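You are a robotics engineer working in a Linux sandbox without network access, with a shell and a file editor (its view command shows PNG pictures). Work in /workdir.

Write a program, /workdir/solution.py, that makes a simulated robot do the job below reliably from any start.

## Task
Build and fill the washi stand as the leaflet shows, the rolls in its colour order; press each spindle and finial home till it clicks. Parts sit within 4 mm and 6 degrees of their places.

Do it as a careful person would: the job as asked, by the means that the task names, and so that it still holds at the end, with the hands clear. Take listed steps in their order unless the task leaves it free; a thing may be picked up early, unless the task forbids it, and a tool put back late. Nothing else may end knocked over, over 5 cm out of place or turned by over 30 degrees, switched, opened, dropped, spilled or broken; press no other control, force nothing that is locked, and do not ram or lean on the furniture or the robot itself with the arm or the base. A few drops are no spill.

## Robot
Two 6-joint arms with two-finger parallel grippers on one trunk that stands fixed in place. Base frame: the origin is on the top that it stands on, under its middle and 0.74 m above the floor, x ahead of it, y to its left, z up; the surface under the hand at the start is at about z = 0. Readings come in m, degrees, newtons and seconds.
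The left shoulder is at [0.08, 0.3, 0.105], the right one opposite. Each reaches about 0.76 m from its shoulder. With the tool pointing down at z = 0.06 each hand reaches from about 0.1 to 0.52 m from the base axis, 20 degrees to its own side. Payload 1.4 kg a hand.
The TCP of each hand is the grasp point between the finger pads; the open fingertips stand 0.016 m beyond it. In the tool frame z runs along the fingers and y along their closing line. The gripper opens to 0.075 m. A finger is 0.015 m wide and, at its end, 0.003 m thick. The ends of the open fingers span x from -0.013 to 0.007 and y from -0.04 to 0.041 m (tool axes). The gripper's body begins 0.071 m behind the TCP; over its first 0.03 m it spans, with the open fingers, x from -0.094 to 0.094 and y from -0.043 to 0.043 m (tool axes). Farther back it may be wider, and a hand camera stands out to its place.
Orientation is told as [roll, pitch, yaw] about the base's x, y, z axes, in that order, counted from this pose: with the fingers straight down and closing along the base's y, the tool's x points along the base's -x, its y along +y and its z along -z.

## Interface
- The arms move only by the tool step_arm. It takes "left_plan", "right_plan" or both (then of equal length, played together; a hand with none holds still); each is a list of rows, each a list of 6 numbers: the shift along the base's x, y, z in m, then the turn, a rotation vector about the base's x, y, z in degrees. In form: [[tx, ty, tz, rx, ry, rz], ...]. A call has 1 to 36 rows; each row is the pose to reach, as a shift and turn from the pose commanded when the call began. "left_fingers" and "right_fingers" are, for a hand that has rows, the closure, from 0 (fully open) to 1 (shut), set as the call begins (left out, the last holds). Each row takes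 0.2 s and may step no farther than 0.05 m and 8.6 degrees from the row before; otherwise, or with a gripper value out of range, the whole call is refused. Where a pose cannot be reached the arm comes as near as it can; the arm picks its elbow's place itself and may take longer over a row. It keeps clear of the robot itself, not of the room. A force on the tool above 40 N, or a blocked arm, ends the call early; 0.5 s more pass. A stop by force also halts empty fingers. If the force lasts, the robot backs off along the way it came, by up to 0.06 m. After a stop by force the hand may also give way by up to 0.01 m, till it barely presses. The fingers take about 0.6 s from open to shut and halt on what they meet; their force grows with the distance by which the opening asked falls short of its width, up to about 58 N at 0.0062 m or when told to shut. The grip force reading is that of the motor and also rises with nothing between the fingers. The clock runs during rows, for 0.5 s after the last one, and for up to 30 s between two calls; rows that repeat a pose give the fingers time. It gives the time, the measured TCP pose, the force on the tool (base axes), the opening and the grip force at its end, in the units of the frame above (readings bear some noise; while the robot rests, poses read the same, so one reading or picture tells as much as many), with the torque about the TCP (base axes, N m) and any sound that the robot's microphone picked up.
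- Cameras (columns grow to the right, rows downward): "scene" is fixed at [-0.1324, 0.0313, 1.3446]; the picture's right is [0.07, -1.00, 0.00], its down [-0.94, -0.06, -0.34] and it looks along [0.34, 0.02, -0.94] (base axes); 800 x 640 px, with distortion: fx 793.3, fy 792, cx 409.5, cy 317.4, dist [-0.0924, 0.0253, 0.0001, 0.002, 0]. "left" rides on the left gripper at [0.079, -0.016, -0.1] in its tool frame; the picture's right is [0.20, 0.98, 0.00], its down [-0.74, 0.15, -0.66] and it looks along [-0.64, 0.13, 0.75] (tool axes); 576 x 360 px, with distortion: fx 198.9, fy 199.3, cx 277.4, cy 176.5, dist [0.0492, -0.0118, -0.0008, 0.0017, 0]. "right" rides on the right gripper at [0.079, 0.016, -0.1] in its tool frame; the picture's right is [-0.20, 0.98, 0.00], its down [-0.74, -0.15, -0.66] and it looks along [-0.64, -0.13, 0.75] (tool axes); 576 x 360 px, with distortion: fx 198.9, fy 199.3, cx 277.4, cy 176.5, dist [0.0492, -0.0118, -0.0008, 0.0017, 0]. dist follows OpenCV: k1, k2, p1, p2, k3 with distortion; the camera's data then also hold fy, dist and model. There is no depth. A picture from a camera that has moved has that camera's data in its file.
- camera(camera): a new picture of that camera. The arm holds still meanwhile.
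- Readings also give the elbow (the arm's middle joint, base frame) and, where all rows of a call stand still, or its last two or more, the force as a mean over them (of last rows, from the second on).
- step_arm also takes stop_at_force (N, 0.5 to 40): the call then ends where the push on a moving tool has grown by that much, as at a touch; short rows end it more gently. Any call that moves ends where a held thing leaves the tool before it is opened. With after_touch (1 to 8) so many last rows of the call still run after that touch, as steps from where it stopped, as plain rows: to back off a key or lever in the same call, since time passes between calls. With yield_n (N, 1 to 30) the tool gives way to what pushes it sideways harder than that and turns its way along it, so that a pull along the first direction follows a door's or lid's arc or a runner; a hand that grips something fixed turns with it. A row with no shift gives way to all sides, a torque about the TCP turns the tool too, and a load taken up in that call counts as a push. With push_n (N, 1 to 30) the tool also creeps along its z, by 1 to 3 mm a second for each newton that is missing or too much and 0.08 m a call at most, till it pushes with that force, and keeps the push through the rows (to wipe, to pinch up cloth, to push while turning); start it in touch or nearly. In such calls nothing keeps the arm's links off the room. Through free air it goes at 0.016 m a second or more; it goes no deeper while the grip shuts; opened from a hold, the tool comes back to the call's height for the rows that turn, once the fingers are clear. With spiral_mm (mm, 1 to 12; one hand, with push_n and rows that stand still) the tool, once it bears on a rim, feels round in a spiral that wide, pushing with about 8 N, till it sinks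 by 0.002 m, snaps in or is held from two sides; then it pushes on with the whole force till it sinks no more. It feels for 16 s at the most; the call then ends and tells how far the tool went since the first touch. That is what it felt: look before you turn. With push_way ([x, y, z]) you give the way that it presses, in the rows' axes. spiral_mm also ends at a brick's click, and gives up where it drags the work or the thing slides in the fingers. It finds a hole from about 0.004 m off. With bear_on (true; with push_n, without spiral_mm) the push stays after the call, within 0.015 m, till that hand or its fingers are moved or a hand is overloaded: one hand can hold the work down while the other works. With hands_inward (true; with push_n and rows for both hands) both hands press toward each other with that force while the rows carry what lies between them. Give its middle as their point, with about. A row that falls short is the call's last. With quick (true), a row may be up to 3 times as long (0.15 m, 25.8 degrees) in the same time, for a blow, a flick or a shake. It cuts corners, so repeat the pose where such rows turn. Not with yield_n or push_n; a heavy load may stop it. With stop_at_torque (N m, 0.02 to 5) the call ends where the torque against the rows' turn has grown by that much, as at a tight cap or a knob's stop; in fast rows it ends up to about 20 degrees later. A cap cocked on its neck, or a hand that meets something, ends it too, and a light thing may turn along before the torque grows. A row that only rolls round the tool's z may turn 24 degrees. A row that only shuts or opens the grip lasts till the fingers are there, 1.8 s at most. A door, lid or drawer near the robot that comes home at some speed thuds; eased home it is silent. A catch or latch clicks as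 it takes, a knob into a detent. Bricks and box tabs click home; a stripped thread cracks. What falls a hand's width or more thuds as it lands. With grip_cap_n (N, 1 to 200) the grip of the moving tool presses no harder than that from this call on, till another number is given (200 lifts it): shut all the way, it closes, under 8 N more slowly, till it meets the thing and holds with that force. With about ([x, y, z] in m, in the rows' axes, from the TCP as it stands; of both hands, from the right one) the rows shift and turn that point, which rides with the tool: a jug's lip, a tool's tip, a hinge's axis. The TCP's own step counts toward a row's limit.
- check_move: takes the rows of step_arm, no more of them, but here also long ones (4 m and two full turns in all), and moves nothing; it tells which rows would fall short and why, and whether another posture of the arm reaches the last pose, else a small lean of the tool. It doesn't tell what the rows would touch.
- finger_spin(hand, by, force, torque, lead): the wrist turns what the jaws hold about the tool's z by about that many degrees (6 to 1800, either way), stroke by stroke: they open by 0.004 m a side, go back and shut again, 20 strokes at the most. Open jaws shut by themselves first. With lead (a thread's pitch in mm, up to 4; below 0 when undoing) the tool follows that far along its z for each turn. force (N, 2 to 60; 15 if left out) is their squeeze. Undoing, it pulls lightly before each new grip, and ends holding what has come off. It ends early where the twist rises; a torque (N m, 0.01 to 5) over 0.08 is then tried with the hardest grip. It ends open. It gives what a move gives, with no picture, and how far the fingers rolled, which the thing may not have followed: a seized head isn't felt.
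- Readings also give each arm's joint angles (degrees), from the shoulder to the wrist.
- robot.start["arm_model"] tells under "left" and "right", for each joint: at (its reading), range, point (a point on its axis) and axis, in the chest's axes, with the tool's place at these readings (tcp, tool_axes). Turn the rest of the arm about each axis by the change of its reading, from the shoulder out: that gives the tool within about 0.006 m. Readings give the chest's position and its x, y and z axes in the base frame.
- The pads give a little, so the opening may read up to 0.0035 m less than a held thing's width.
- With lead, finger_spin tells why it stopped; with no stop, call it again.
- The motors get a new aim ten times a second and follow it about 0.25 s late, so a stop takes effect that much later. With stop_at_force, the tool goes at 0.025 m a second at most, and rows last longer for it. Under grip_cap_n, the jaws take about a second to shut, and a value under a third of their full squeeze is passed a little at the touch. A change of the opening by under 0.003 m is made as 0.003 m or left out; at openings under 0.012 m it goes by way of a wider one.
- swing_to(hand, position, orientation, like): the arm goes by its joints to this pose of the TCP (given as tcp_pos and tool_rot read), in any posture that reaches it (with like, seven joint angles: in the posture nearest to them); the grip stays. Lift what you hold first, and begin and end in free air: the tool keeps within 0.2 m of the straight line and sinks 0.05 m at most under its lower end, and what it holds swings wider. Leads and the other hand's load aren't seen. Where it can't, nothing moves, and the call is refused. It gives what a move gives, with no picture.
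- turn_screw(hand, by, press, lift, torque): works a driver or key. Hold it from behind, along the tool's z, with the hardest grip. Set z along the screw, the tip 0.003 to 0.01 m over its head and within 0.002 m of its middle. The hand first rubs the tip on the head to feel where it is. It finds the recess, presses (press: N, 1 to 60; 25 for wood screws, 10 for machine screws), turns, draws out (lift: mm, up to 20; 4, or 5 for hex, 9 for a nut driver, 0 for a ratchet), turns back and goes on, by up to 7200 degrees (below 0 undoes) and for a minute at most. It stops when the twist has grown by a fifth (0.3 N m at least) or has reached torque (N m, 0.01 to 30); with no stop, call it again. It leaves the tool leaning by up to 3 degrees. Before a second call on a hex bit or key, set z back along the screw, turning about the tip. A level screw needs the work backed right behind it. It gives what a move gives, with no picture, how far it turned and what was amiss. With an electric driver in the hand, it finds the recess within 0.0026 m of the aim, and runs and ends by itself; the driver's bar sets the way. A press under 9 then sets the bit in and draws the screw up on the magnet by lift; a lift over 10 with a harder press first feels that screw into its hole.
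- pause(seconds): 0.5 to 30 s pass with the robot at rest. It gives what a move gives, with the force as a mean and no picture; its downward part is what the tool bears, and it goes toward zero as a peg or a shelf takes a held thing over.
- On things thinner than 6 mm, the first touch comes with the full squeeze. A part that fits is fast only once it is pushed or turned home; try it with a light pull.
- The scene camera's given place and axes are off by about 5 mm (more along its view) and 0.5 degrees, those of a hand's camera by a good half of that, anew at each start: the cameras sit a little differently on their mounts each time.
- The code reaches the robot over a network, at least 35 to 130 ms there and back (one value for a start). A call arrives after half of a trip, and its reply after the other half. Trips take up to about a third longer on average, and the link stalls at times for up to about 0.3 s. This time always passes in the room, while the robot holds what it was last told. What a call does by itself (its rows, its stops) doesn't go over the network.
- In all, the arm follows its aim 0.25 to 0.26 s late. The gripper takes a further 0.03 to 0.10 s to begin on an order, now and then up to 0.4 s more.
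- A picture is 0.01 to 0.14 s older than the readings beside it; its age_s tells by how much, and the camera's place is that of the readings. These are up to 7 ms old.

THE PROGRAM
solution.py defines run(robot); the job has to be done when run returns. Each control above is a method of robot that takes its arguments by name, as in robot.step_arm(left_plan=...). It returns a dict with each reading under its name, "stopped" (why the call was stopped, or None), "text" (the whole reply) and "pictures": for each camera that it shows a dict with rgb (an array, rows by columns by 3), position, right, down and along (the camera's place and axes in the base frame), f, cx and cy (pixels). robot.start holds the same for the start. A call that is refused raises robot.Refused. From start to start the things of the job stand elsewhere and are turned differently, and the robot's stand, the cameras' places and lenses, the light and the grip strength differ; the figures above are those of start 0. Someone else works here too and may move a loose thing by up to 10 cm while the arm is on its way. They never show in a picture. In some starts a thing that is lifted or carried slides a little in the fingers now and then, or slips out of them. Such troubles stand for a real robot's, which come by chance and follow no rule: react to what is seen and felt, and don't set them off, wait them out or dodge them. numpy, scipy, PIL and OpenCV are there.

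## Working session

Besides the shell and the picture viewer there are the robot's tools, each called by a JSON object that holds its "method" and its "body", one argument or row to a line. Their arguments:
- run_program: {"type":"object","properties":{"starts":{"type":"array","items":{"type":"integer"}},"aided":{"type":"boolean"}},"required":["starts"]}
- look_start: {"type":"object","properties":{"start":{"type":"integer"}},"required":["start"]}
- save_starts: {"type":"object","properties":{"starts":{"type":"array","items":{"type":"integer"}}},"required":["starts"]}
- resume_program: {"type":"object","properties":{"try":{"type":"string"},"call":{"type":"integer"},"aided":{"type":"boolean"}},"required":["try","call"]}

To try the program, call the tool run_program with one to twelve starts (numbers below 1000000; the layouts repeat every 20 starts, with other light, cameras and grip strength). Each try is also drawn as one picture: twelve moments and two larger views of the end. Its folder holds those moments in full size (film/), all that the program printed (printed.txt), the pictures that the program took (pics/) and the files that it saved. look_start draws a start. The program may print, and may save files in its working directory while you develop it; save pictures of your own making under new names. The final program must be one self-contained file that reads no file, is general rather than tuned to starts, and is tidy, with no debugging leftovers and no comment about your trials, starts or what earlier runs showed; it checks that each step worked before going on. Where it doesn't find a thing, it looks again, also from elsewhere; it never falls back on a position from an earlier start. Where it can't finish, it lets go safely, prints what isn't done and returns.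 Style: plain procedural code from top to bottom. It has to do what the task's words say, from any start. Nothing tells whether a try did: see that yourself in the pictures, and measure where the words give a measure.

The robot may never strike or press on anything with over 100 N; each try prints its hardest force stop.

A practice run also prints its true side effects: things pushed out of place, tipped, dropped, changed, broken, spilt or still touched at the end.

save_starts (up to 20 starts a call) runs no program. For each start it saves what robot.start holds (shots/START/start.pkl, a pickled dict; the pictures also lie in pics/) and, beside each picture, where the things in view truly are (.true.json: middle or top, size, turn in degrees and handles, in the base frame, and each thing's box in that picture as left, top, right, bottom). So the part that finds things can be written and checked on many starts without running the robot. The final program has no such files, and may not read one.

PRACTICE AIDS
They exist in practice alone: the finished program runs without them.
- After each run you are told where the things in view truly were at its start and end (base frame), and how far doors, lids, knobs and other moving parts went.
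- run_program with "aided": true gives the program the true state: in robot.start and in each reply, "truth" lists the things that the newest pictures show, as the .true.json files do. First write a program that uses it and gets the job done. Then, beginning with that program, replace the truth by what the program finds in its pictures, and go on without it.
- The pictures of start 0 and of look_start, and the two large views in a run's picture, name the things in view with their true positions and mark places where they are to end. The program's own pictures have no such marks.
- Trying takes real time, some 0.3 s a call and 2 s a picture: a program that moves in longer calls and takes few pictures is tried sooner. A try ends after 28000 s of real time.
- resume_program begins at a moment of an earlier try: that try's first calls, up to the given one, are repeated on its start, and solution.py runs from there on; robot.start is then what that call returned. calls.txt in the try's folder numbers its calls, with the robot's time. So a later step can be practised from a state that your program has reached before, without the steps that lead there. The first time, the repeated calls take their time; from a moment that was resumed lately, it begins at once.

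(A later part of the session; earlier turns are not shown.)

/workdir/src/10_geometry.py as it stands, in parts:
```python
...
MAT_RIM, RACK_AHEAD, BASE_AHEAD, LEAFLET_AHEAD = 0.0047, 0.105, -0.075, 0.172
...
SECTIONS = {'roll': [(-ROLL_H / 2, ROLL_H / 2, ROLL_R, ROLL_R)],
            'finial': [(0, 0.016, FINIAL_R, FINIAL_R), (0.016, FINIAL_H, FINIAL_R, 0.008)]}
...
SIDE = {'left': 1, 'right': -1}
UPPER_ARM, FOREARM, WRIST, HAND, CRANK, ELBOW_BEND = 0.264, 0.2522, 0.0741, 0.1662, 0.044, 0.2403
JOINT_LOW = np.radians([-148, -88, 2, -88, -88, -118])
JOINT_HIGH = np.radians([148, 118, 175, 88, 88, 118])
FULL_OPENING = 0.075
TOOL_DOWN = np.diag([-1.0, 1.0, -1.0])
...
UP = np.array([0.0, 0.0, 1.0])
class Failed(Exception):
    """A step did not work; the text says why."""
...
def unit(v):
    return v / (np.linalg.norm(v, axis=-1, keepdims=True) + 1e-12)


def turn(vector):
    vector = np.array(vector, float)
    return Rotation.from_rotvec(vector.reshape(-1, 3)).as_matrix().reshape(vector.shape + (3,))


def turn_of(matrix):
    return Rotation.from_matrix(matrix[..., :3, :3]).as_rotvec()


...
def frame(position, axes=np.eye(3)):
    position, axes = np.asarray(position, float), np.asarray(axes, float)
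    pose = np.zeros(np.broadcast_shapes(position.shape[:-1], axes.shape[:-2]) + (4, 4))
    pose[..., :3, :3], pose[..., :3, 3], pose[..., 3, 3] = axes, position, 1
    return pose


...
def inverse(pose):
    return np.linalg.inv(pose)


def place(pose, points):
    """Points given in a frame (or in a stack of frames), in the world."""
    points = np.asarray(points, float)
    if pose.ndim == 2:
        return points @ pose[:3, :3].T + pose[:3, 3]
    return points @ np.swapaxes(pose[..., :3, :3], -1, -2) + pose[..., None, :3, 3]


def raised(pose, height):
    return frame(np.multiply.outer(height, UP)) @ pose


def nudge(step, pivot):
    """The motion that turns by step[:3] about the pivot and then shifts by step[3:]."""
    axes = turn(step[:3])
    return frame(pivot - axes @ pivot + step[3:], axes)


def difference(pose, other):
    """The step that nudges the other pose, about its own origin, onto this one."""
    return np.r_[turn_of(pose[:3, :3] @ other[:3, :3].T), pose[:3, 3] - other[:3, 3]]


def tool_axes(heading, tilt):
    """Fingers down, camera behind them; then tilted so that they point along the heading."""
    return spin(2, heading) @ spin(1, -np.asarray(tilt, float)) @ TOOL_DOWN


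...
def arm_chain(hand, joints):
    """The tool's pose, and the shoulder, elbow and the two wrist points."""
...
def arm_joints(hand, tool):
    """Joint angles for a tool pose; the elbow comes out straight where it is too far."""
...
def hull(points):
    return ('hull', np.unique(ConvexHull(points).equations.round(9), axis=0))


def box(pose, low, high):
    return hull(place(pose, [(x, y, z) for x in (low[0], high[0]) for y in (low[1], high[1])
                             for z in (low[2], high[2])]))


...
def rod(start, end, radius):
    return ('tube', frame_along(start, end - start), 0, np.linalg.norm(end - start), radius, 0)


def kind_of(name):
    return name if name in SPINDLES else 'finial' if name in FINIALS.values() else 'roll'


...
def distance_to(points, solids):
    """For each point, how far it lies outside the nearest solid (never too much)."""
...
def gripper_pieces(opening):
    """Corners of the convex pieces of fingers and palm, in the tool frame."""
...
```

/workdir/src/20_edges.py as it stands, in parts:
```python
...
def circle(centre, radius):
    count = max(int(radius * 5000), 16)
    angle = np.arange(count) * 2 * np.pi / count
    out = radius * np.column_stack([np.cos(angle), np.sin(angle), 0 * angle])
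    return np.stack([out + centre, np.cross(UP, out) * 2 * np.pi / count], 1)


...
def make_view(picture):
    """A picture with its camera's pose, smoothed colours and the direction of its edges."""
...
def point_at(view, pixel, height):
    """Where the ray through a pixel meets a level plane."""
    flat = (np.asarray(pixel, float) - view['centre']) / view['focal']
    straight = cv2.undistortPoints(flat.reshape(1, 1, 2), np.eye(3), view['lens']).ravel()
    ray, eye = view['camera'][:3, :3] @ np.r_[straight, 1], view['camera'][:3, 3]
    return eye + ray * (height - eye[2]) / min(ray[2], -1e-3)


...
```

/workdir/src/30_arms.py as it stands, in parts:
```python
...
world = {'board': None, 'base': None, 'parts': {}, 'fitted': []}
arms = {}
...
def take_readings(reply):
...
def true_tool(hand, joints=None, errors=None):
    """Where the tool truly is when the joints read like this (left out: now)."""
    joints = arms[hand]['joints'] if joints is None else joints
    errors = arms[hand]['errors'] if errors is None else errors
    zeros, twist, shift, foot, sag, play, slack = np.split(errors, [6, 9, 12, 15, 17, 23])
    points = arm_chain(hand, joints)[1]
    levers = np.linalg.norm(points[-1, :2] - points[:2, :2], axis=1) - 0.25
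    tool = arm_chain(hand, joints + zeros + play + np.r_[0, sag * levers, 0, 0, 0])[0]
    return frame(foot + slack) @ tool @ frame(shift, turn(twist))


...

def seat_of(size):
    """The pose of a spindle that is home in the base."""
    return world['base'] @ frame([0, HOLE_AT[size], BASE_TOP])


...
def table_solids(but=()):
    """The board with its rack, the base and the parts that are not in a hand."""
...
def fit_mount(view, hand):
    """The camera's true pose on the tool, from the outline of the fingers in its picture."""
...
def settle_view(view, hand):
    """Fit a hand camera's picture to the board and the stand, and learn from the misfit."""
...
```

View /workdir/start0/pics/000_scene.png

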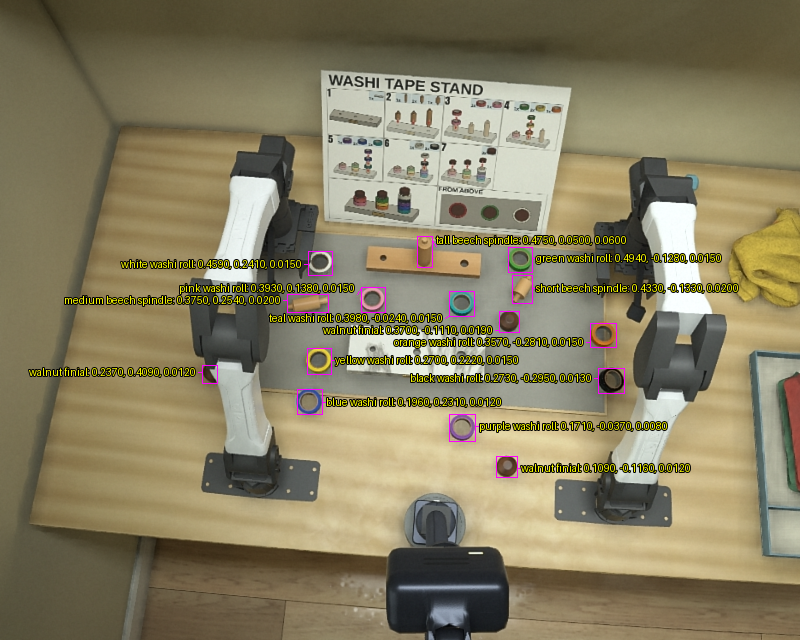

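View /workdir/start0/pics/000_left.png

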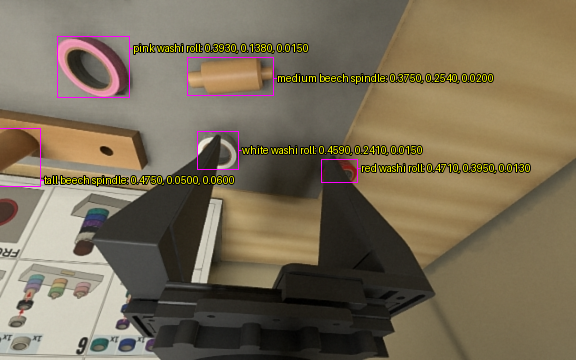

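```bash
cd /workdir; ls runs runs/004_start4 runs/004_start4/film v; cat dev/e2.py; python3 - <<'E'
import json
for s in range(20):
    T={}
    for c in ('scene','left','right'):
        for t in json.load(open(f'shots/{s}/pics/000_{c}.true.json'))['things']:
            T[(t['name'],tuple(t['centre']))]=t
    sp=[(t['name'].split()[0],t['centre'][:2],t['yaw'],t['tilt']) for t in T.values() if 'spindle' in t['name']]
    print(s,len(T),sorted(sp))
E
```

```text
runs:
002_start17
003_start0
004_start4

runs/004_start4:
calls.txt
film
film.png
log.pkl
pics
poses.pkl
printed.txt
solution.py

runs/004_start4/film:
00_0s.png
01_16s.png
02_23s.png
03_35s.png
04_42s.png
05_60s.png
06_69s.png
07_75s.png
08_88s.png
09_101s.png
10_103s.png
11_107s.png

v:
a.png
b.png
c.png
s0.png
s1.png
s2.png
s3.png
s4.png
def run(robot):
    S['r'] = robot.start
    rng = np.random.default_rng(1)
    M = np.array([0.295,-0.05,0.023])
    for h in ['left','right']:
        sg = SIDE[h]
        go(robot, h, [0.33,0.3*sg,0.17], tool(0,25))
        snap(robot,h,'open')
        grip(robot,h,0.44); snap(robot,h,'g42')
        grip(robot,h,0.65); snap(robot,h,'g26')
        grip(robot,h,1); snap(robot,h,'shut')
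        grip(robot,h,0)
        go(robot, h, [0.28,0.1*sg-0.05,0.17], tool(-45*sg,25))
        k=0
        while k<22:
            p = M+[rng.uniform(-0.08,0.03), rng.uniform(-0.1,0.1), rng.uniform(0.05,0.14)]
            az = np.degrees(np.arctan2(p[1]-0.3*sg, p[0]-0.06))
            R = tool(az+rng.uniform(-20,50)*sg, rng.uniform(0,32), rng.uniform(-12,12))
            if margin(ik(h,p,R))<4: continue
            go(robot,h,p,R); snap(robot,h,'view'); k+=1
            if k%4==0: snap(robot,'scene','view')
        go(robot, h, [0.28,0.1*sg-0.05,0.17], tool(-45*sg,25))
        go(robot, h, [0.33,0.3*sg,0.17], tool(0,25))
    save()
    # the left gripper seen by the right camera
    go(robot,'right',[0.25,-0.07,0.13],tool(85,50))
    for R in [tool(0,30), tool(-45,30), tool(-90,30), tool(-130,20)]:
        go(robot,'left',[0.27,0.09,0.13],R)
        snap(robot,'right','grip'); snap(robot,'scene','grip')
    save()
0 16 [('medium', [0.375, 0.254], -164.0, 90), ('short', [0.433, -0.133], -89.0, 90), ('tall', [0.475, 0.05], 90.0, 0)]
1 16 [('medium', [0.473, 0.003], 161.0, 90), ('short', [0.466, 0.049], -19.0, 90), ('tall', [0.425, 0.0], 90.0, 0)]
2 16 [('medium', [0.423, -0.141], -168.0, 90), ('short', [0.375, 0.166], 179.0, 90), ('tall', [0.475, 0.05], 90.0, 0)]
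3 16 [('medium', [0.392, 0.055], -168.0, 90), ('short', [0.368, -0.152], 177.0, 90), ('tall', [0.475, -0.05], 90.0, 0)]
4 16 [('medium', [0.465, 0.078], -129.0, 90), ('short', [0.41, -0.258], 125.0, 90), ('tall', [0.475, -0.05], 90.0, 0)]
5 16 [('medium', [0.428, 0.054], 152.0, 90), ('short', [0.379, 0.002], 0.0, 90), ('tall', [0.475, -0.05], 90.0, 0)]
6 16 [('medium', [0.327, -0.118], 175.0, 90), ('short', [0.425, 0.077], -91.0, 90), ('tall', [0.425, -0.05], 90.0, 0)]
7 16 [('medium', [0.321, 0.147], 138.0, 90), ('short', [0.384, 0.096], -153.0, 90), ('tall', [0.425, 0.0], 90.0, 0)]
8 16 [('medium', [0.385, -0.022], -175.0, 90), ('short', [0.349, -0.039], -135.0, 90), ('tall', [0.425, -0.1], 90.0, 0)]
9 16 [('medium', [0.374, 0.0], 173.0, 90), ('short', [0.434, 0.25], 106.0, 90), ('tall', [0.475, 0.15], 90.0, 0)]
10 16 [('medium', [0.393, -0.203], -179.0, 90), ('short', [0.441, -0.153], 178.0, 90), ('tall', [0.425, 0.0], 90.0, 0)]
11 16 [('medium', [0.429, -0.034], -176.0, 90), ('short', [0.445, -0.323], -72.0, 90), ('tall', [0.475, -0.15], 90.0, 0)]
12 16 [('medium', [0.443, -0.168], -164.0, 90), ('short', [0.376, 0.129], 154.0, 90), ('tall', [0.475, -0.05], 90.0, 0)]
13 16 [('medium', [0.472, 0.038], -25.0, 90), ('short', [0.439, 0.096], 155.0, 90), ('tall', [0.425, -0.05], 90.0, 0)]
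14 16 [('medium', [0.495, -0.222], -164.0, 90), ('short', [0.515, 0.172], -173.0, 90), ('tall', [0.475, 0.0], 90.0, 0)]
15 16 [('medium', [0.408, 0.17], -159.0, 90), ('short', [0.437, 0.095], 178.0, 90), ('tall', [0.475, 0.15], 90.0, 0)]
16 16 [('medium', [0.394, 0.089], 171.0, 90), ('short', [0.464, -0.062], 180.0, 90), ('tall', [0.425, -0.1], 90.0, 0)]
17 16 [('medium', [0.417, -0.152], -172.0, 90), ('short', [0.363, 0.004], 148.0, 90), ('tall', [0.475, -0.1], 90.0, 0)]
18 16 [('medium', [0.448, -0.091], -167.0, 90), ('short', [0.518, 0.141], -168.0, 90), ('tall', [0.475, 0.05], 90.0, 0)]
19 16 [('medium', [0.493, -0.274], -131.0, 90), ('short', [0.52, -0.08], 140.0, 90), ('tall', [0.475, -0.15], 90.0, 0)]
```

```bash
cd /workdir; cat > dev/load.py <<'E'
import pickle,time,sys,glob,json
for f in sorted(glob.glob('/workdir/src/[0-9]*.py')): exec(compile(open(f).read(),f,'exec'))
np.set_printoptions(precision=3,suppress=True,linewidth=160)
def start_of(s): return pickle.load(open(f'/workdir/shots/{s}/start.pkl','rb'))
def grid(ims,n):
    ims=list(ims)
    while len(ims)%n: ims.append(ims[0]*0)
    return np.vstack([np.hstack(ims[i:i+n]) for i in range(0,len(ims),n)])[:,:,::-1]
E
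cat > /tmp/a.py <<'E'
exec(open('/workdir/dev/load.py').read())
v=make_view(start_of(0)['pictures']['scene'])
for px,z in [((321,71),0.265),((571,88),0.265),((326,226),0),((556,236),0),((120,126),0),((30,524),0),((750,350),0.06),((728,260),0.02),((435,521),0.01),((405,521),0.01),((203,455),0),((321,500),0)]:
    print(px,point_at(v,px,z))
L=pickle.load(open('runs/004_start4/log.pkl','rb'))
ims=[l['pic']['rgb'] for l in L if l['tag']=='grip' and l['cam']=='right']
cv2.imwrite('v/a.png',grid(ims,2))
for s in range(20):
    T={}
    for c in ('scene','left','right'):
        for t in json.load(open(f'shots/{s}/pics/000_{c}.true.json'))['things']:
            T[(t['name'],tuple(t['centre']))]=t
    tall=[t for t in T.values() if 'tall' in t['name']][0]
    b=np.array(tall['centre'][:2])-[0.105,0]
    P=np.array([t['centre'][:2] for t in T.values()])
    from scipy.spatial.distance import pdist
    d=np.hypot(P[:,0]-0.06,np.abs(P[:,1])-0.3)
    print(s,b,'rel',(P-b).min(0),(P-b).max(0),'min pair',pdist(P).min().round(3),'to arm',d.min().round(3),d.max().round(3),'to mast',np.hypot(*P.T).min().round(3))
E
python3 /tmp/a.py
```

```text
(321, 71) [0.686 0.234 0.265]
(571, 88) [ 0.68  -0.178  0.265]
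(326, 226) [0.531 0.235 0.   ]
(556, 236) [ 0.54  -0.199  0.   ]
(120, 126) [0.73  0.678 0.   ]
(30, 524) [-0.057  0.681  0.   ]
(750, 350) [ 0.317 -0.526  0.06 ]
(728, 260) [ 0.505 -0.516  0.02 ]
(435, 521) [ 0.001 -0.001  0.01 ]
(405, 521) [-0.002  0.048  0.01 ]
(203, 455) [0.083 0.401 0.   ]
(321, 500) [0.023 0.191 0.   ]
0 [0.37 0.05] rel [-0.261 -0.345] [0.124 0.359] min pair 0.061 to arm 0.153 0.484 to mast 0.159
1 [0.32 0.  ] rel [-0.297 -0.32 ] [0.153 0.359] min pair 0.047 to arm 0.152 0.509 to mast 0.145
2 [0.37 0.05] rel [-0.263 -0.339] [0.166 0.359] min pair 0.069 to arm 0.152 0.487 to mast 0.184
3 [ 0.37 -0.05] rel [-0.175 -0.416] [0.12  0.355] min pair 0.059 to arm 0.165 0.484 to mast 0.24
4 [ 0.37 -0.05] rel [-0.168 -0.359] [0.141 0.351] min pair 0.056 to arm 0.189 0.484 to mast 0.267
5 [ 0.37 -0.05] rel [-0.169 -0.358] [0.126 0.354] min pair 0.054 to arm 0.17 0.484 to mast 0.213
6 [ 0.32 -0.05] rel [-0.176 -0.405] [0.272 0.346] min pair 0.068 to arm 0.221 0.568 to mast 0.171
7 [0.32 0.  ] rel [-0.163 -0.412] [0.165 0.358] min pair 0.058 to arm 0.098 0.472 to mast 0.219
8 [ 0.32 -0.1 ] rel [-0.213 -0.391] [0.118 0.352] min pair 0.04 to arm 0.132 0.469 to mast 0.152
9 [0.37 0.15] rel [-0.286 -0.406] [0.131 0.351] min pair 0.068 to arm 0.174 0.441 to mast 0.124
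10 [0.32 0.  ] rel [-0.221 -0.333] [0.121 0.354] min pair 0.057 to arm 0.107 0.472 to mast 0.16
11 [ 0.37 -0.15] rel [-0.143 -0.377] [0.114 0.339] min pair 0.052 to arm 0.189 0.503 to mast 0.237
12 [ 0.37 -0.05] rel [-0.324 -0.348] [0.136 0.35 ] min pair 0.073 to arm 0.15 0.484 to mast 0.158
13 [ 0.32 -0.05] rel [-0.173 -0.42 ] [0.152 0.329] min pair 0.067 to arm 0.104 0.488 to mast 0.214
14 [0.37 0.  ] rel [-0.174 -0.359] [0.146 0.358] min pair 0.073 to arm 0.207 0.512 to mast 0.196
15 [0.37 0.15] rel [-0.309 -0.382] [0.131 0.351] min pair 0.067 to arm 0.166 0.504 to mast 0.114
16 [ 0.32 -0.1 ] rel [-0.284 -0.389] [0.144 0.357] min pair 0.054 to arm 0.122 0.469 to mast 0.151
17 [ 0.37 -0.1 ] rel [-0.167 -0.368] [0.136 0.354] min pair 0.075 to arm 0.143 0.468 to mast 0.205
18 [0.37 0.05] rel [-0.249 -0.367] [0.168 0.276] min pair 0.07 to arm 0.118 0.485 to mast 0.161
19 [ 0.37 -0.15] rel [-0.191 -0.361] [0.15  0.346] min pair 0.057 to arm 0.121 0.51 to mast 0.256
```

View /workdir/v/a.png

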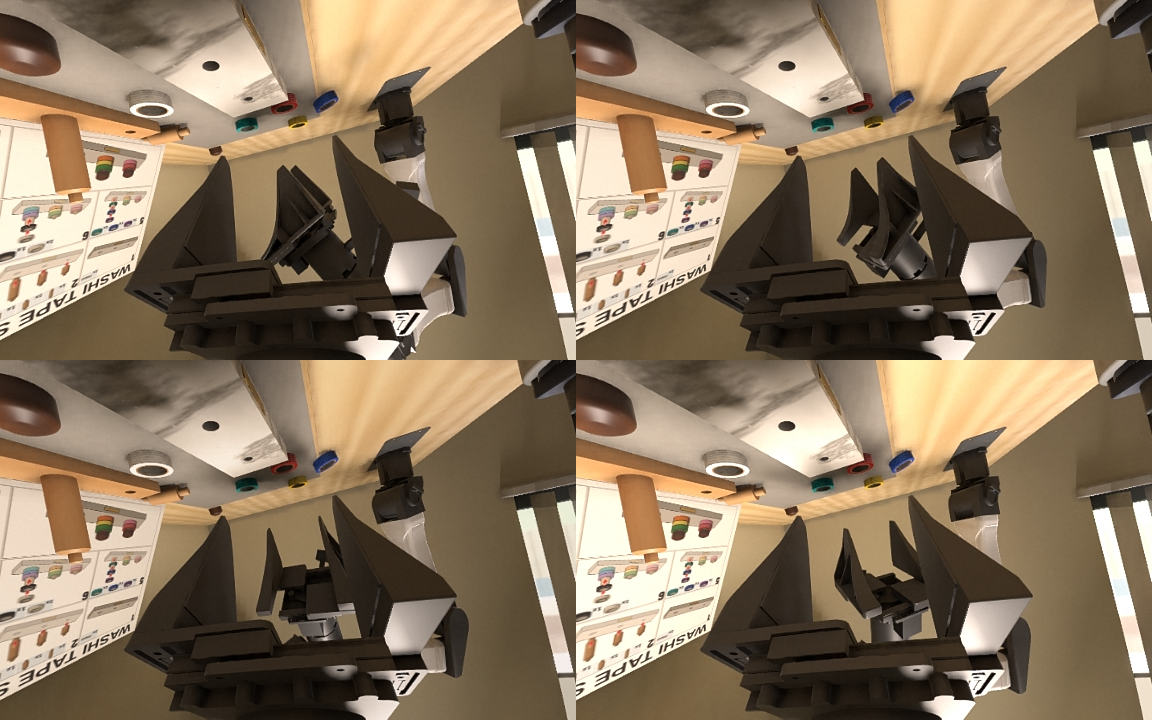

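View /workdir/runs/004_start4/film.png

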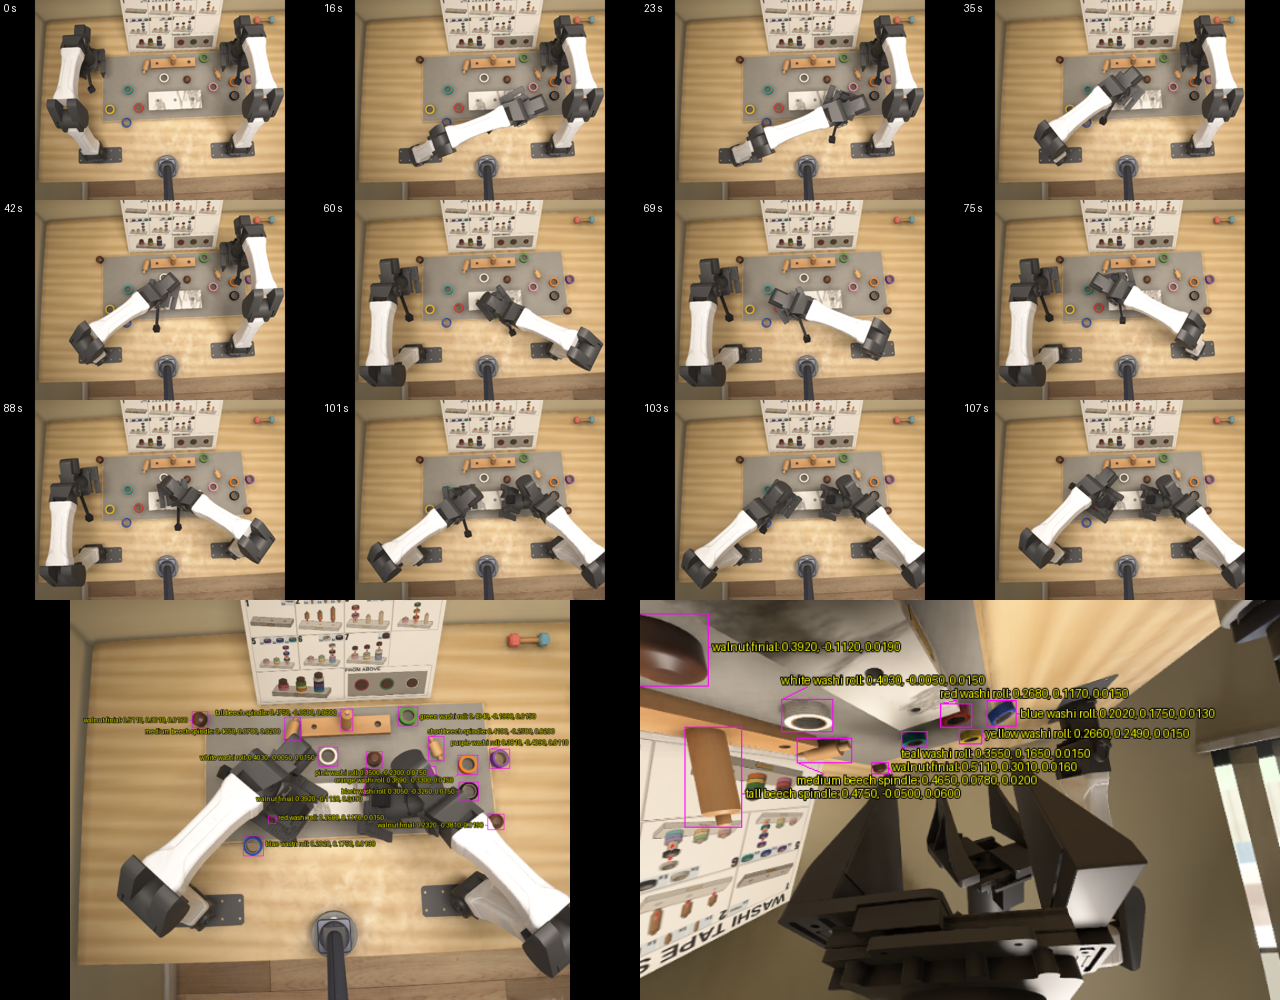

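```bash
cd /workdir; python3 - <<'E'
import re
p='src/30_arms.py'; s=open(p).read()
old=s[s.index("    points = arm_chain(hand, joints)[1]\n    levers"):s.index("def seat_of")]
new='''    points = arm_chain(hand, joints)[1][..., :2]
    levers = np.linalg.norm(points[..., -1:, :] - points[..., :2, :], axis=-1) - 0.25
    tool = arm_chain(hand, joints + zeros + play + (sag * levers) @ np.eye(6)[1:3])[0]
    return frame(foot + slack) @ tool @ frame(shift, turn(twist))


def joints_for(hand, tool):
    """The joint readings at which the tool truly has this pose."""
    joints = arm_joints(hand, tool)
    for _ in range(4):
        joints = arm_joints(hand, tool @ inverse(true_tool(hand, joints))
                            @ arm_chain(hand, joints)[0])
    return joints


'''
s=s.replace(old,new)
open(p,'w').write(s)
E
cat > src/40_motion.py <<'E'
# ---------------------------------------------------------------- keeping clear

def skin(corners, spacing):
    """Points spread over the surface of a convex piece."""
    points = []
    for triangle in corners[ConvexHull(corners).simplices]:
        count = int(np.linalg.norm(triangle - triangle[[1, 2, 0]], axis=1).max() / 0.002) + 1
        points += [np.array([a, b, count - a - b]) @ triangle / count
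                   for a in range(count + 1) for b in range(count + 1 - a)]
    kept, points = list(corners), np.array(points)
    gaps = np.linalg.norm(points[:, None] - corners, axis=-1).min(1)
    while gaps.max() > spacing:
        kept.append(points[gaps.argmax()])
        gaps = np.minimum(gaps, np.linalg.norm(points - kept[-1], axis=1))
    return np.array(kept)


FINGER_SKIN = np.vstack([skin(piece, spacing) for piece, spacing
                         in zip(gripper_pieces(0), (0.005, 0.011, 0.016))])
PALM_SKIN = skin(gripper_pieces(0)[-1], 0.018)


def hand_balls(hand, opening, holds=None):
    """The hand, its camera and what it holds, as balls (x, y, z, radius) in the tool frame."""
    finger = FINGER_SKIN + [0, opening / 2, 0]
    points = np.vstack([finger, finger * [1, -1, 1], PALM_SKIN])
    if holds:
        rims = [circle(z * UP, r)[::6, 0] for z0, z1, r0, r1 in SECTIONS[kind_of(holds[0])]
                for z, r in zip(np.linspace(z0, z1, 4), np.linspace(r0, r1, 4))]
        points = np.vstack([points, place(holds[1], np.vstack(rims))])
    camera = np.array([0.086, -0.017 * SIDE[hand], -0.106])
    stalk = [np.r_[point, 0.01] for point in np.linspace([0, 0, -0.1], camera, 5)]
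    motor = [(-CRANK, 0, z, 0.04) for z in (-0.12, -0.15, -0.18)]
    return np.vstack([np.column_stack([points, np.zeros(len(points))]), stalk, motor,
                      np.r_[camera, CAMERA_R]])


def room_solids(hand):
    """The table, the leaflet, the camera mast, the arms' feet and the other arm."""
    other = 'left' if hand == 'right' else 'right'
    leaflet = [(LEAFLET_AHEAD + x, y, z) for y in (-0.25, 0.25)
               for x, z in [(-0.004, 0), (0.135, 0.27), (0.3, 0.27), (0.3, 0)]]
    solids = [('hull', np.array([[0, 0, 1.0, 0]])), hull(place(world['board'], leaflet)),
              rod(0 * UP, 0.05 * UP, 0.05), rod(0 * UP, UP, 0.03)]
    solids += [rod(np.array([0.06, y, 0]), np.array([0.06, y, 0.14]), 0.05) for y in (0.3, -0.3)]
    tool = true_tool(other)
    links = arm_chain(other, arm_joints(other, tool))[1]
    solids += [rod(a - 0.04 * unit(b - a), b + 0.04 * unit(b - a), 0.05)
               for a, b in zip(links, links[1:])]
    return solids + [box(tool, (-0.1, -0.065, -0.2), (0.11, 0.065, 0.02))]


def clearance(hand, tools, balls, solids):
    """For each tool pose, the least gap between the hand or its forearm and the solids."""
    links = arm_chain(hand, arm_joints(hand, tools))[1]
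    forearm = np.concatenate([np.linspace(links[:, 1], links[:, 2], 6, axis=1), links[:, 3:]], 1)
    points = np.concatenate([place(tools, balls[:, :3]), forearm], 1)
    return (distance_to(points, solids) - np.r_[balls[:, 3], [0.045] * 7]).min(1)


# ---------------------------------------------------------------- moving

def step(robot, hand, poses, **options):
    """Take a hand through poses, given as it would read them."""
    read = arms[hand]['read']
    rows = [np.r_[pose[:3, 3] - read[:3, 3], np.degrees(difference(pose, read)[:3])].tolist()
            for pose in poses]
    return take_readings(robot.step_arm(**{hand + '_plan': rows}, **options))


def set_fingers(robot, hand, opening, force=200):
    return step(robot, hand, [arms[hand]['read']], grip_cap_n=force,
                **{hand + '_fingers': float(np.clip(1 - opening / FULL_OPENING, 0, 1))})


def in_strides(poses, stride):
    """So few of a dense run of poses that no row is longer than the stride or 8 degrees."""
    turns = np.linalg.norm(turn_of(poses[1:, :3, :3] @ np.swapaxes(poses[:-1, :3, :3], 1, 2)), axis=1)
    shifts = np.linalg.norm(np.diff(poses[:, :3, 3], axis=0), axis=1)
    run = np.r_[0, np.cumsum(np.maximum(shifts / stride, turns / np.radians(7.5)))]
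    count = int(run[-1]) + 1
    return poses[np.abs(run[:, None] - np.linspace(0, run[-1], count + 1)[1:]).argmin(0)]


def through(corners, count):
    return np.vstack([np.linspace(a, b, count) for a, b in zip(corners, corners[1:])])


def route(hand, goal):
    """Joint angles to pass on a way to the goal that keeps clear of everything."""
    arm = arms[hand]
    start, end = arm_joints(hand, true_tool(hand)), arm_joints(hand, goal)
    balls = hand_balls(hand, arm['opening'], arm['holds'])
    solids = table_solids() + room_solids(hand)
    ends = np.array([true_tool(hand), goal])
    at_ends = clearance(hand, ends, balls, solids) - 0.003
    lift, chance = np.radians([0, -1, 0, 0, 0, 0]), np.random.default_rng(0)
    ways = [[start, start + a * lift, end + b * lift, end]
            for a in (0, 6, 12, 20, 30) for b in (0, 6, 12, 20, 30)]
    for scatter in chance.normal(size=(150, 6)) * [0.4, 0.3, 0.4, 0.4, 0.4, 0.4]:
        middle = np.clip((start + end) / 2 + 15 * lift + scatter, JOINT_LOW + 0.1, JOINT_HIGH - 0.1)
        ways.append([start, start + 8 * lift, middle, end + 8 * lift, end])
    ways.sort(key=lambda way: np.linalg.norm(np.diff(way, axis=0), axis=1).sum())
    for margin in (0.03, 0.015):
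        for way in ways:
            tools = in_strides(arm_chain(hand, through(way, 100))[0], 0.02)
            away = np.linalg.norm(tools[:, None, :3, 3] - ends[:, :3, 3], axis=-1)
            needed = np.minimum((at_ends + 0.15 * away).min(1), margin)
            if all((clearance(hand, tools[k::3], balls, solids) > needed[k::3]).all()
                   for k in range(min(3, len(tools)))):
                return way
    raise Failed(f'the {hand} arm has no clear way')


def travel(robot, hand, goal):
    """Take a hand through free air to a pose."""
    tools = arm_chain(hand, through(route(hand, goal), 200))[0]
    joints = np.clip(joints_for(hand, tools), JOINT_LOW + 0.01, JOINT_HIGH - 0.01)
    poses = in_strides(arm_chain(hand, joints)[0], 0.04)
    for first in range(0, len(poses), 36):
        reply = step(robot, hand, poses[first:first + 36])
        if reply['stopped']:
            raise Failed(f"the {hand} arm was stopped: {reply['stopped']}")


def glide(robot, hand, goal, stride=0.02, **options):
    """Take a hand straight to a pose."""
    read = arms[hand]['read']
    change = difference(arm_chain(hand, joints_for(hand, goal))[0], read)
    count = int(max(np.linalg.norm(change[3:]) / stride, np.linalg.norm(change[:3]) / 0.1)) + 1
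    return step(robot, hand, [nudge(change * (k + 1) / count, read[:3, 3]) @ read
                              for k in range(min(count, 36))], **options)


def settle(robot, hand, goal, within=0.001, tries=6):
    """Correct a hand's pose till the soft joints have brought it to the goal."""
    for _ in range(tries):
        off = difference(goal, true_tool(hand))
        if np.linalg.norm(off[3:] * [1, 1, 0.6]) < within and np.linalg.norm(off[:3]) < 0.02:
            return
        glide(robot, hand, goal)


def parked(hand):
    """A drawn-in pose, swung away from the stand."""
    swing = SIDE[hand] * np.clip(0.3 + 3 * SIDE[hand] * world['board'][1, 3], 0, 0.9)
    return arm_chain(hand, np.r_[swing, np.radians([-28, 118, 72, 0, 0])])[0]


def look(robot, hand):
    return settle_view(make_view(robot.camera(camera=hand)['pictures'][hand]), hand)


E
sed -i 's/^FULL_OPENING = 0.075/FULL_OPENING, CAMERA_R = 0.075, 0.022/' src/10_geometry.py
cat > /tmp/a.py <<'E'
t=time.time() if 0 else 0
import time; t=time.time()
exec(open('/workdir/dev/load.py').read())
print('load',time.time()-t,len(FINGER_SKIN),len(PALM_SKIN))
st=start_of(0); take_readings(st)
world['board']=frame([0.37,0.05,0]); world['base']=frame([0.295,0.05,0])
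world['parts']['tall']=frame([0.475,0.05,0.023])
for h in SIDE:
    print(parked(h)[:3,3], parked(h)[:3,2])
    t=time.time(); print(np.degrees(route(h,parked(h))),time.time()-t)
    t=time.time(); print(np.degrees(route(h,frame([0.3,0.0,0.1],tool_axes(-SIDE[h]*0.7,0.3)))),time.time()-t)
E
python3 /tmp/a.py
```

```text
load 0.4018125534057617 93 73
[0.216 0.375 0.156] [ 0.278  0.134 -0.951]
[[ -0.344  25.635  75.926  79.638  -0.107  -0.344]
 [ -0.344  25.635  75.926  79.638  -0.107  -0.344]
 [ 25.783 -28.    118.     72.      0.     -0.   ]
 [ 25.783 -28.    118.     72.      0.     -0.   ]] 0.010358810424804688
[[ -0.344  25.635  75.926  79.638  -0.107  -0.344]
 [ -0.344  25.635  75.926  79.638  -0.107  -0.344]
 [-51.55   18.521  88.118  56.494   3.361 -10.944]
 [-51.55   18.521  88.118  56.494   3.361 -10.944]] 0.010439157485961914
[ 0.231 -0.326  0.156] [ 0.306 -0.046 -0.951]
[[  0.298  26.465  73.22   82.014   0.109   0.297]
 [  0.298  26.465  73.22   82.014   0.109   0.297]
 [ -8.594 -28.    118.     72.     -0.      0.   ]
 [ -8.594 -28.    118.     72.     -0.      0.   ]] 0.009392738342285156
[[ 0.298 26.465 73.22  82.014  0.109  0.297]
 [ 0.298 26.465 73.22  82.014  0.109  0.297]
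 [51.55  18.521 88.118 56.494 -3.361 10.944]
 [51.55  18.521 88.118 56.494 -3.361 10.944]] 0.010432243347167969
```

```bash
cd /workdir; cat > dev/x1.py <<'E'

import pickle
np.set_printoptions(precision=1,suppress=True,linewidth=160)
LOG=[]
def show(tag,r,hand):
    T=true_tool(hand)
    print(tag,'t',r['t'],'pos',T[:3,3]*1000,'F',r[hand+'_wrist_force'],'w',r[hand+'_width'],r[hand+'_grasp_force'],r['stopped'],{k:v for k,v in r.items() if 'sound' in k})
def calib(robot,hand):
    v=make_view(robot.start['pictures'][hand]) 
    M=world['base'][:3,3]
    az=np.arctan2(M[1]-0.3*SIDE[hand],M[0]-0.06)
    for dx,dy,z,dh,tilt in [(0,0,0.16,0,25),(-0.02,0.06,0.10,35,10),(-0.02,-0.06,0.10,-35,30)]:
        travel(robot,hand,frame(M+[dx,dy,z],tool_axes(az+np.radians(dh),np.radians(tilt))))
        if arms[hand]['mount'] is None:
            arms[hand]['mount'],sh=fit_mount(make_view(robot.camera(camera=hand)['pictures'][hand]),hand); print('mount',sh)
        v=look(robot,hand); r=v['result']; print('look',r['count'],round(r['share'],2),np.degrees(r['step'][:3]),r['step'][3:]*1000)
def run(robot):
    take_readings(robot.start)
    world['board']=frame([0.37,0.05,0]); world['base']=frame([0.295,0.05,0])
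    world['parts']['tall']=frame([0.475,0.05,0.023])
    travel(robot,'right',parked('right'))
    h='left'
    calib(robot,h)
    set_fingers(robot,h,0.03)
    az=-0.8
    for head,tilt in [(az,0),(az,20),(az,40),(az+1.5,-30)]:
        G=frame([0.29,0.085,0.029+0.035],tool_axes(head,np.radians(tilt)))
        travel(robot,h,G)
        v=look(robot,h); r=v['result']; print('look',r['count'],round(r['share'],2),np.degrees(r['step'][:3]),r['step'][3:]*1000)
        for k in range(5):
            print('  off',difference(G,true_tool(h))[3:]*1000,np.degrees(difference(G,true_tool(h))[:3]))
            glide(robot,h,G)
        for k in range(7):
            r=step(robot,h,[raised(arms[h]['read'],-0.005)]); show(f'tilt {tilt} down',r,h)
        v=look(robot,h); r2=v['result']; print('look',r2['count'],round(r2['share'],2),np.degrees(r2['step'][:3]),r2['step'][3:]*1000); show('seen',r,h)
        r=step(robot,h,[raised(arms[h]['read'],0.04)]); show('up',r,h)
    print(r['text'])
E
cat src/*.py dev/x1.py > solution.py
```

```text
(no output)
```

{"method": "run_program", "body": {
  "starts": [0],
  "aided": true
}}

```text
start 0: the program ran to its end; ended at 61 s after 73 calls; force stops 0; side effects: none; picture: runs/005_start0/film.png
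truly, at the start (base frame, m): pink washi roll middle [0.393, 0.138, 0.015], turned 109.0 degrees; red washi roll middle [0.471, 0.395, 0.013], turned 11.0 degrees; orange washi roll middle [0.357, -0.281, 0.015], turned 11.0 degrees; yellow washi roll middle [0.27, 0.222, 0.015], turned 132.0 degrees; green washi roll middle [0.494, -0.128, 0.015], turned -5.0 degrees; teal washi roll middle [0.398, -0.024, 0.015], turned -98.0 degrees; blue washi roll middle [0.196, 0.231, 0.012], turned -16.0 degrees; purple washi roll middle [0.171, -0.037, 0.008], turned -93.0 degrees; black washi roll middle [0.273, -0.295, 0.013], turned 31.0 degrees; white washi roll middle [0.459, 0.241, 0.015], turned -8.0 degrees; short beech spindle middle [0.433, -0.133, 0.02], turned -89.0 degrees; walnut finial middle [0.237, 0.409, 0.012], turned -144.0 degrees; medium beech spindle middle [0.375, 0.254, 0.02], turned -164.0 degrees; walnut finial middle [0.109, -0.116, 0.012], turned 28.0 degrees; tall beech spindle middle [0.475, 0.05, 0.06], turned 90.0 degrees; walnut finial middle [0.37, -0.111, 0.019], turned 83.0 degrees
truly, at the end (base frame, m): red washi roll middle [0.471, 0.395, 0.013], turned 11.0 degrees; orange washi roll middle [0.357, -0.281, 0.015], turned 11.0 degrees; yellow washi roll middle [0.27, 0.222, 0.015], turned 132.0 degrees; green washi roll middle [0.494, -0.128, 0.015], turned -5.0 degrees; teal washi roll middle [0.398, -0.024, 0.015], turned -98.0 degrees; blue washi roll middle [0.196, 0.231, 0.012], turned -16.0 degrees; purple washi roll middle [0.171, -0.037, 0.008], turned -93.0 degrees; black washi roll middle [0.273, -0.295, 0.013], turned 31.0 degrees; short beech spindle middle [0.43, -0.138, 0.02], turned -117.0 degrees; walnut finial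 middle [0.237, 0.409, 0.012], turned -144.0 degrees; medium beech spindle middle [0.372, 0.253, 0.02], turned -165.0 degrees; walnut finial middle [0.109, -0.116, 0.012], turned 28.0 degrees; tall beech spindle middle [0.475, 0.05, 0.06], turned 90.0 degrees; walnut finial middle [0.37, -0.111, 0.019], turned 83.0 degrees; marble base middle [0.295, 0.05, 0.018], turned -90.0 degrees; tape project board middle [0.37, 0.05, 0.012], turned -90.0 degrees
2] w 0.0298 0.0 None {}
tilt 40 down t 41.4 pos [290.1  84.3  55.8] F [-2.0, 2.8, 0.4] w 0.0298 0.0 None {}
tilt 40 down t 42.2 pos [290.6  84.5  50.4] F [1.0, -1.9, 1.0] w 0.0298 0.1 None {}
tilt 40 down t 43.0 pos [290.1  84.3  45.6] F [0.0, 0.5, 3.7] w 0.0298 0.2 None {}
tilt 40 down t 43.8 pos [292.   82.   44.8] F [-0.3, 0.2, 2.5] w 0.0298 0.1 None {}
tilt 40 down t 44.6 pos [293.6  79.5  44.2] F [-0.1, 1.6, 4.2] w 0.0298 0.1 None {}
tilt 40 down t 45.4 pos [295.3  78.4  44. ] F [-1.0, 0.7, 5.0] w 0.0298 0.0 None {}
look 602 0.52 [-0.4  0.2  0.2] [ 0.2 -0.4 -1.1]
seen t 45.4 pos [295.1  78.8  45.1] F [-1.0, 0.7, 5.0] w 0.0298 0.0 None {}
up t 46.4 pos [289.3  85.   67.4] F [-2.1, 2.7, -2.6] w 0.0298 0.1 None {}
look 581 0.8 [1.6 1.4 0.3] [-5.1 -3.4  3. ]
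  off [-4.  -2.   0.1] [1.1 1.8 0.4]
  off [-0.8 -0.1 -0.9] [-0.   0.1 -0. ]
  off [-1.   0.1 -0.1] [-0.1 -0.2 -0.1]
  off [-0.6  0.1  0.7] [-0.1 -0.1 -0.1]
  off [ 0.4 -0.2  1. ] [-0.2 -0.3 -0.1]
tilt -30 down t 55.2 pos [290.5  84.4  60.6] F [-0.3, 0.7, 0.8] w 0.0298 0.1 None {}
tilt -30 down t 56.0 pos [289.   85.   56.6] F [0.6, 0.2, 0.5] w 0.0298 0.2 None {}
tilt -30 down t 56.8 pos [288.2  85.   51.7] F [-0.1, 1.0, 0.4] w 0.0298 0.1 None {}
tilt -30 down t 57.5 pos [289.2  84.4  48.8] F [-2.8, 0.5, 3.3] w 0.03 0.3 None {}
tilt -30 down t 58.3 pos [288.8  83.5  48.4] F [2.1, 0.2, 4.3] w 0.0298 0.1 None {}
tilt -30 down t 59.1 pos [288.8  83.2  48. ] F [3.3, -0.1, 6.1] w 0.0298 0.2 None {}
tilt -30 down t 59.9 pos [289.1  82.9  47.6] F [1.8, 1.6, 8.8] w 0.03 0.1 None {}
look 540 0.87 [0.7 0.3 0. ] [-2.  -2.4 -0.7]
seen t 59.9 pos [291.1  85.4  48.3] F [1.8, 1.6, 8.8] w 0.03 0.1 None {}
up t 60.9 pos [288.   84.3  67.3] F [-1.8, 0.4, -3.3] w 0.0298 0.1 None {}
t: 60.9
left_tcp_pos: [0.2873, 0.0834, 0.0676]
left_tool_rot: [-1.3, 32.4, 40.7]
left_wrist_force: [-1.8, 0.4, -3.3]
left_ft_torque: [-0.11, -0.03, 0.04]
left_width: 0.0298
left_grasp_force: 0.1
left_joint angles: [22.3, 24.5, 0.0, 100.0, 70.3, 60.8, 59.5]
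left_elbow: [0.18, 0.2509, 0.345]
right_tcp_pos: [0.2332, -0.3249, 0.1587]
right_tool_rot: [-0.1, -18.0, -8.5]
right_wrist_force: [0.1, 0.5, 1.1]
right_ft_torque: [-0.04, -0.01, 0.03]
right_width: 0.075
right_grasp_force: 0.1
right_joint angles: [-8.1, -27.5, 0.0, 117.1, 72.5, 90.2, 0.4]
right_elbow: [-0.041, -0.286, 0.3389]
left joints allow a turn about the tool's z of: [190.0, -50.0]
chest position: [0.0001, 0.0001, 0.1049]
chest axes: [[1.0, 0.0, 0.0], [0.0, 1.0, 0.0], [0.0, 0.0, 1.0]]
```

```bash
cd /workdir; head -75 runs/005_start0/printed.txt
```

```text
mount 0.9879518072289156
look 553 0.5 [-0.9 -1.9  0.7] [-6.9 -6.9  0.6]
look 559 0.93 [-1.2  2.4  0.6] [3.8 7.4 0.5]
look 422 0.54 [ 0.8 -0.1 -0.5] [ 4.3  1.9 -2.7]
look 568 0.58 [0.3 0.1 0.4] [2.6 0.6 4.8]
  off [ 2.5 -1.3  7.1] [ 0.4 -0.1  1.1]
  off [-0.9  0.8 -0.5] [-0.2 -0.  -0.1]
  off [-0.4 -0.   0.6] [-0.  -0.  -0.3]
  off [ 0.6 -1.1  1.5] [-0.3 -0.3 -0.1]
  off [-0.2 -0.7  0. ] [ 0.   0.  -0.2]
tilt 0 down t 17.0 pos [289.2  85.1  60.7] F [0.9, -0.4, -0.1] w 0.0298 0.1 None {}
tilt 0 down t 17.8 pos [289.9  84.6  58.2] F [0.2, 1.4, 0.2] w 0.0298 0.0 None {}
tilt 0 down t 18.5 pos [290.5  85.   51.9] F [-3.0, 3.0, 0.6] w 0.0298 0.0 None {}
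tilt 0 down t 19.3 pos [289.8  85.2  47.6] F [0.3, -0.1, 0.9] w 0.0298 0.1 None {}
tilt 0 down t 20.1 pos [290.   85.1  46.3] F [0.6, -1.8, 3.7] w 0.0298 0.0 None {}
tilt 0 down t 20.9 pos [290.   85.   46.1] F [3.2, -2.5, 8.1] w 0.0298 0.1 None {}
tilt 0 down t 21.7 pos [290.   85.   45.8] F [3.2, -2.4, 11.0] w 0.0298 0.2 None {}
look 571 0.82 [-0.1  0.7  0.1] [ 0.4  4.1 -1.3]
seen t 21.7 pos [289.5  81.   47.1] F [3.2, -2.4, 11.0] w 0.0298 0.2 None {}
up t 22.7 pos [290.1  83.6  68.7] F [1.5, -1.9, -1.7] w 0.0298 0.1 None {}
look 585 0.59 [-0.3  0.1  0.2] [2.2 1.  1. ]
  off [ 0.1  1.5 -0.8] [0.1 0.2 0.1]
  off [ 1.7 -0.  -0.4] [0.  0.  0.1]
  off [-0.4 -1.  -0.2] [ 0.1  0.2 -0.1]
  off [-0.2 -0.8 -0.3] [0.1 0.2 0. ]
  off [-0.2  0.4  0.2] [ 0.1 -0.1  0.1]
tilt 20 down t 28.8 pos [290.7  84.2  60.7] F [-0.1, -0.8, 0.8] w 0.0298 0.0 None {}
tilt 20 down t 29.6 pos [291.5  84.1  56.3] F [1.0, -1.8, 1.7] w 0.0298 0.1 None {}
tilt 20 down t 30.4 pos [291.   84.7  50.8] F [0.3, -0.9, 1.7] w 0.0298 0.1 None {}
tilt 20 down t 31.2 pos [291.1  85.2  47. ] F [-0.5, 0.0, 1.8] w 0.0298 0.0 None {}
tilt 20 down t 32.0 pos [291.   84.9  46.3] F [1.0, -0.2, 5.9] w 0.0298 0.0 None {}
tilt 20 down t 32.8 pos [290.8  84.8  46. ] F [-0.1, 0.2, 9.3] w 0.0298 0.0 None {}
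tilt 20 down t 33.5 pos [291.   84.8  45.7] F [-1.3, 1.0, 13.9] w 0.0298 0.1 None {}
look 585 0.62 [-0.3  0.3  0.1] [ 0.8  0.4 -0.9]
seen t 33.5 pos [290.2  84.4  46.6] F [-1.3, 1.0, 13.9] w 0.0298 0.1 None {}
up t 34.5 pos [289.3  87.1  65.7] F [-1.0, 2.9, -3.0] w 0.0298 0.1 None {}
look 607 0.51 [-0.5 -0.1 -0.2] [ 0.5 -1.7  0.9]
  off [-2.1  0.6 -3.3] [ 0.3  0.2 -0.4]
  off [0.5 0.2 0.1] [ 0.2  0.1 -0. ]
  off [ 0.2 -0.1  0. ] [ 0.1  0.1 -0. ]
  off [ 0.4 -0.6  0.2] [-0.2  0.  -0.1]
  off [-0.   0.8 -0.4] [ 0.3 -0.   0.3]
tilt 40 down t 40.6 pos [290.5  84.7  61.1] F [1.0, 0.0, 2.2] w 0.0298 0.0 None {}
tilt 40 down t 41.4 pos [290.1  84.3  55.8] F [-2.0, 2.8, 0.4] w 0.0298 0.0 None {}
tilt 40 down t 42.2 pos [290.6  84.5  50.4] F [1.0, -1.9, 1.0] w 0.0298 0.1 None {}
tilt 40 down t 43.0 pos [290.1  84.3  45.6] F [0.0, 0.5, 3.7] w 0.0298 0.2 None {}
tilt 40 down t 43.8 pos [292.   82.   44.8] F [-0.3, 0.2, 2.5] w 0.0298 0.1 None {}
tilt 40 down t 44.6 pos [293.6  79.5  44.2] F [-0.1, 1.6, 4.2] w 0.0298 0.1 None {}
tilt 40 down t 45.4 pos [295.3  78.4  44. ] F [-1.0, 0.7, 5.0] w 0.0298 0.0 None {}
look 602 0.52 [-0.4  0.2  0.2] [ 0.2 -0.4 -1.1]
seen t 45.4 pos [295.1  78.8  45.1] F [-1.0, 0.7, 5.0] w 0.0298 0.0 None {}
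up t 46.4 pos [289.3  85.   67.4] F [-2.1, 2.7, -2.6] w 0.0298 0.1 None {}
look 581 0.8 [1.6 1.4 0.3] [-5.1 -3.4  3. ]
  off [-4.  -2.   0.1] [1.1 1.8 0.4]
  off [-0.8 -0.1 -0.9] [-0.   0.1 -0. ]
  off [-1.   0.1 -0.1] [-0.1 -0.2 -0.1]
  off [-0.6  0.1  0.7] [-0.1 -0.1 -0.1]
  off [ 0.4 -0.2  1. ] [-0.2 -0.3 -0.1]
tilt -30 down t 55.2 pos [290.5  84.4  60.6] F [-0.3, 0.7, 0.8] w 0.0298 0.1 None {}
tilt -30 down t 56.0 pos [289.   85.   56.6] F [0.6, 0.2, 0.5] w 0.0298 0.2 None {}
tilt -30 down t 56.8 pos [288.2  85.   51.7] F [-0.1, 1.0, 0.4] w 0.0298 0.1 None {}
tilt -30 down t 57.5 pos [289.2  84.4  48.8] F [-2.8, 0.5, 3.3] w 0.03 0.3 None {}
tilt -30 down t 58.3 pos [288.8  83.5  48.4] F [2.1, 0.2, 4.3] w 0.0298 0.1 None {}
tilt -30 down t 59.1 pos [288.8  83.2  48. ] F [3.3, -0.1, 6.1] w 0.0298 0.2 None {}
tilt -30 down t 59.9 pos [289.1  82.9  47.6] F [1.8, 1.6, 8.8] w 0.03 0.1 None {}
look 540 0.87 [0.7 0.3 0. ] [-2.  -2.4 -0.7]
seen t 59.9 pos [291.1  85.4  48.3] F [1.8, 1.6, 8.8] w 0.03 0.1 None {}
up t 60.9 pos [288.   84.3  67.3] F [-1.8, 0.4, -3.3] w 0.0298 0.1 None {}
t: 60.9
left_tcp_pos: [0.2873, 0.0834, 0.0676]
left_tool_rot: [-1.3, 32.4, 40.7]
left_wrist_force: [-1.8, 0.4, -3.3]
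left_ft_torque: [-0.11, -0.03, 0.04]
left_width: 0.0298
left_grasp_force: 0.1
```

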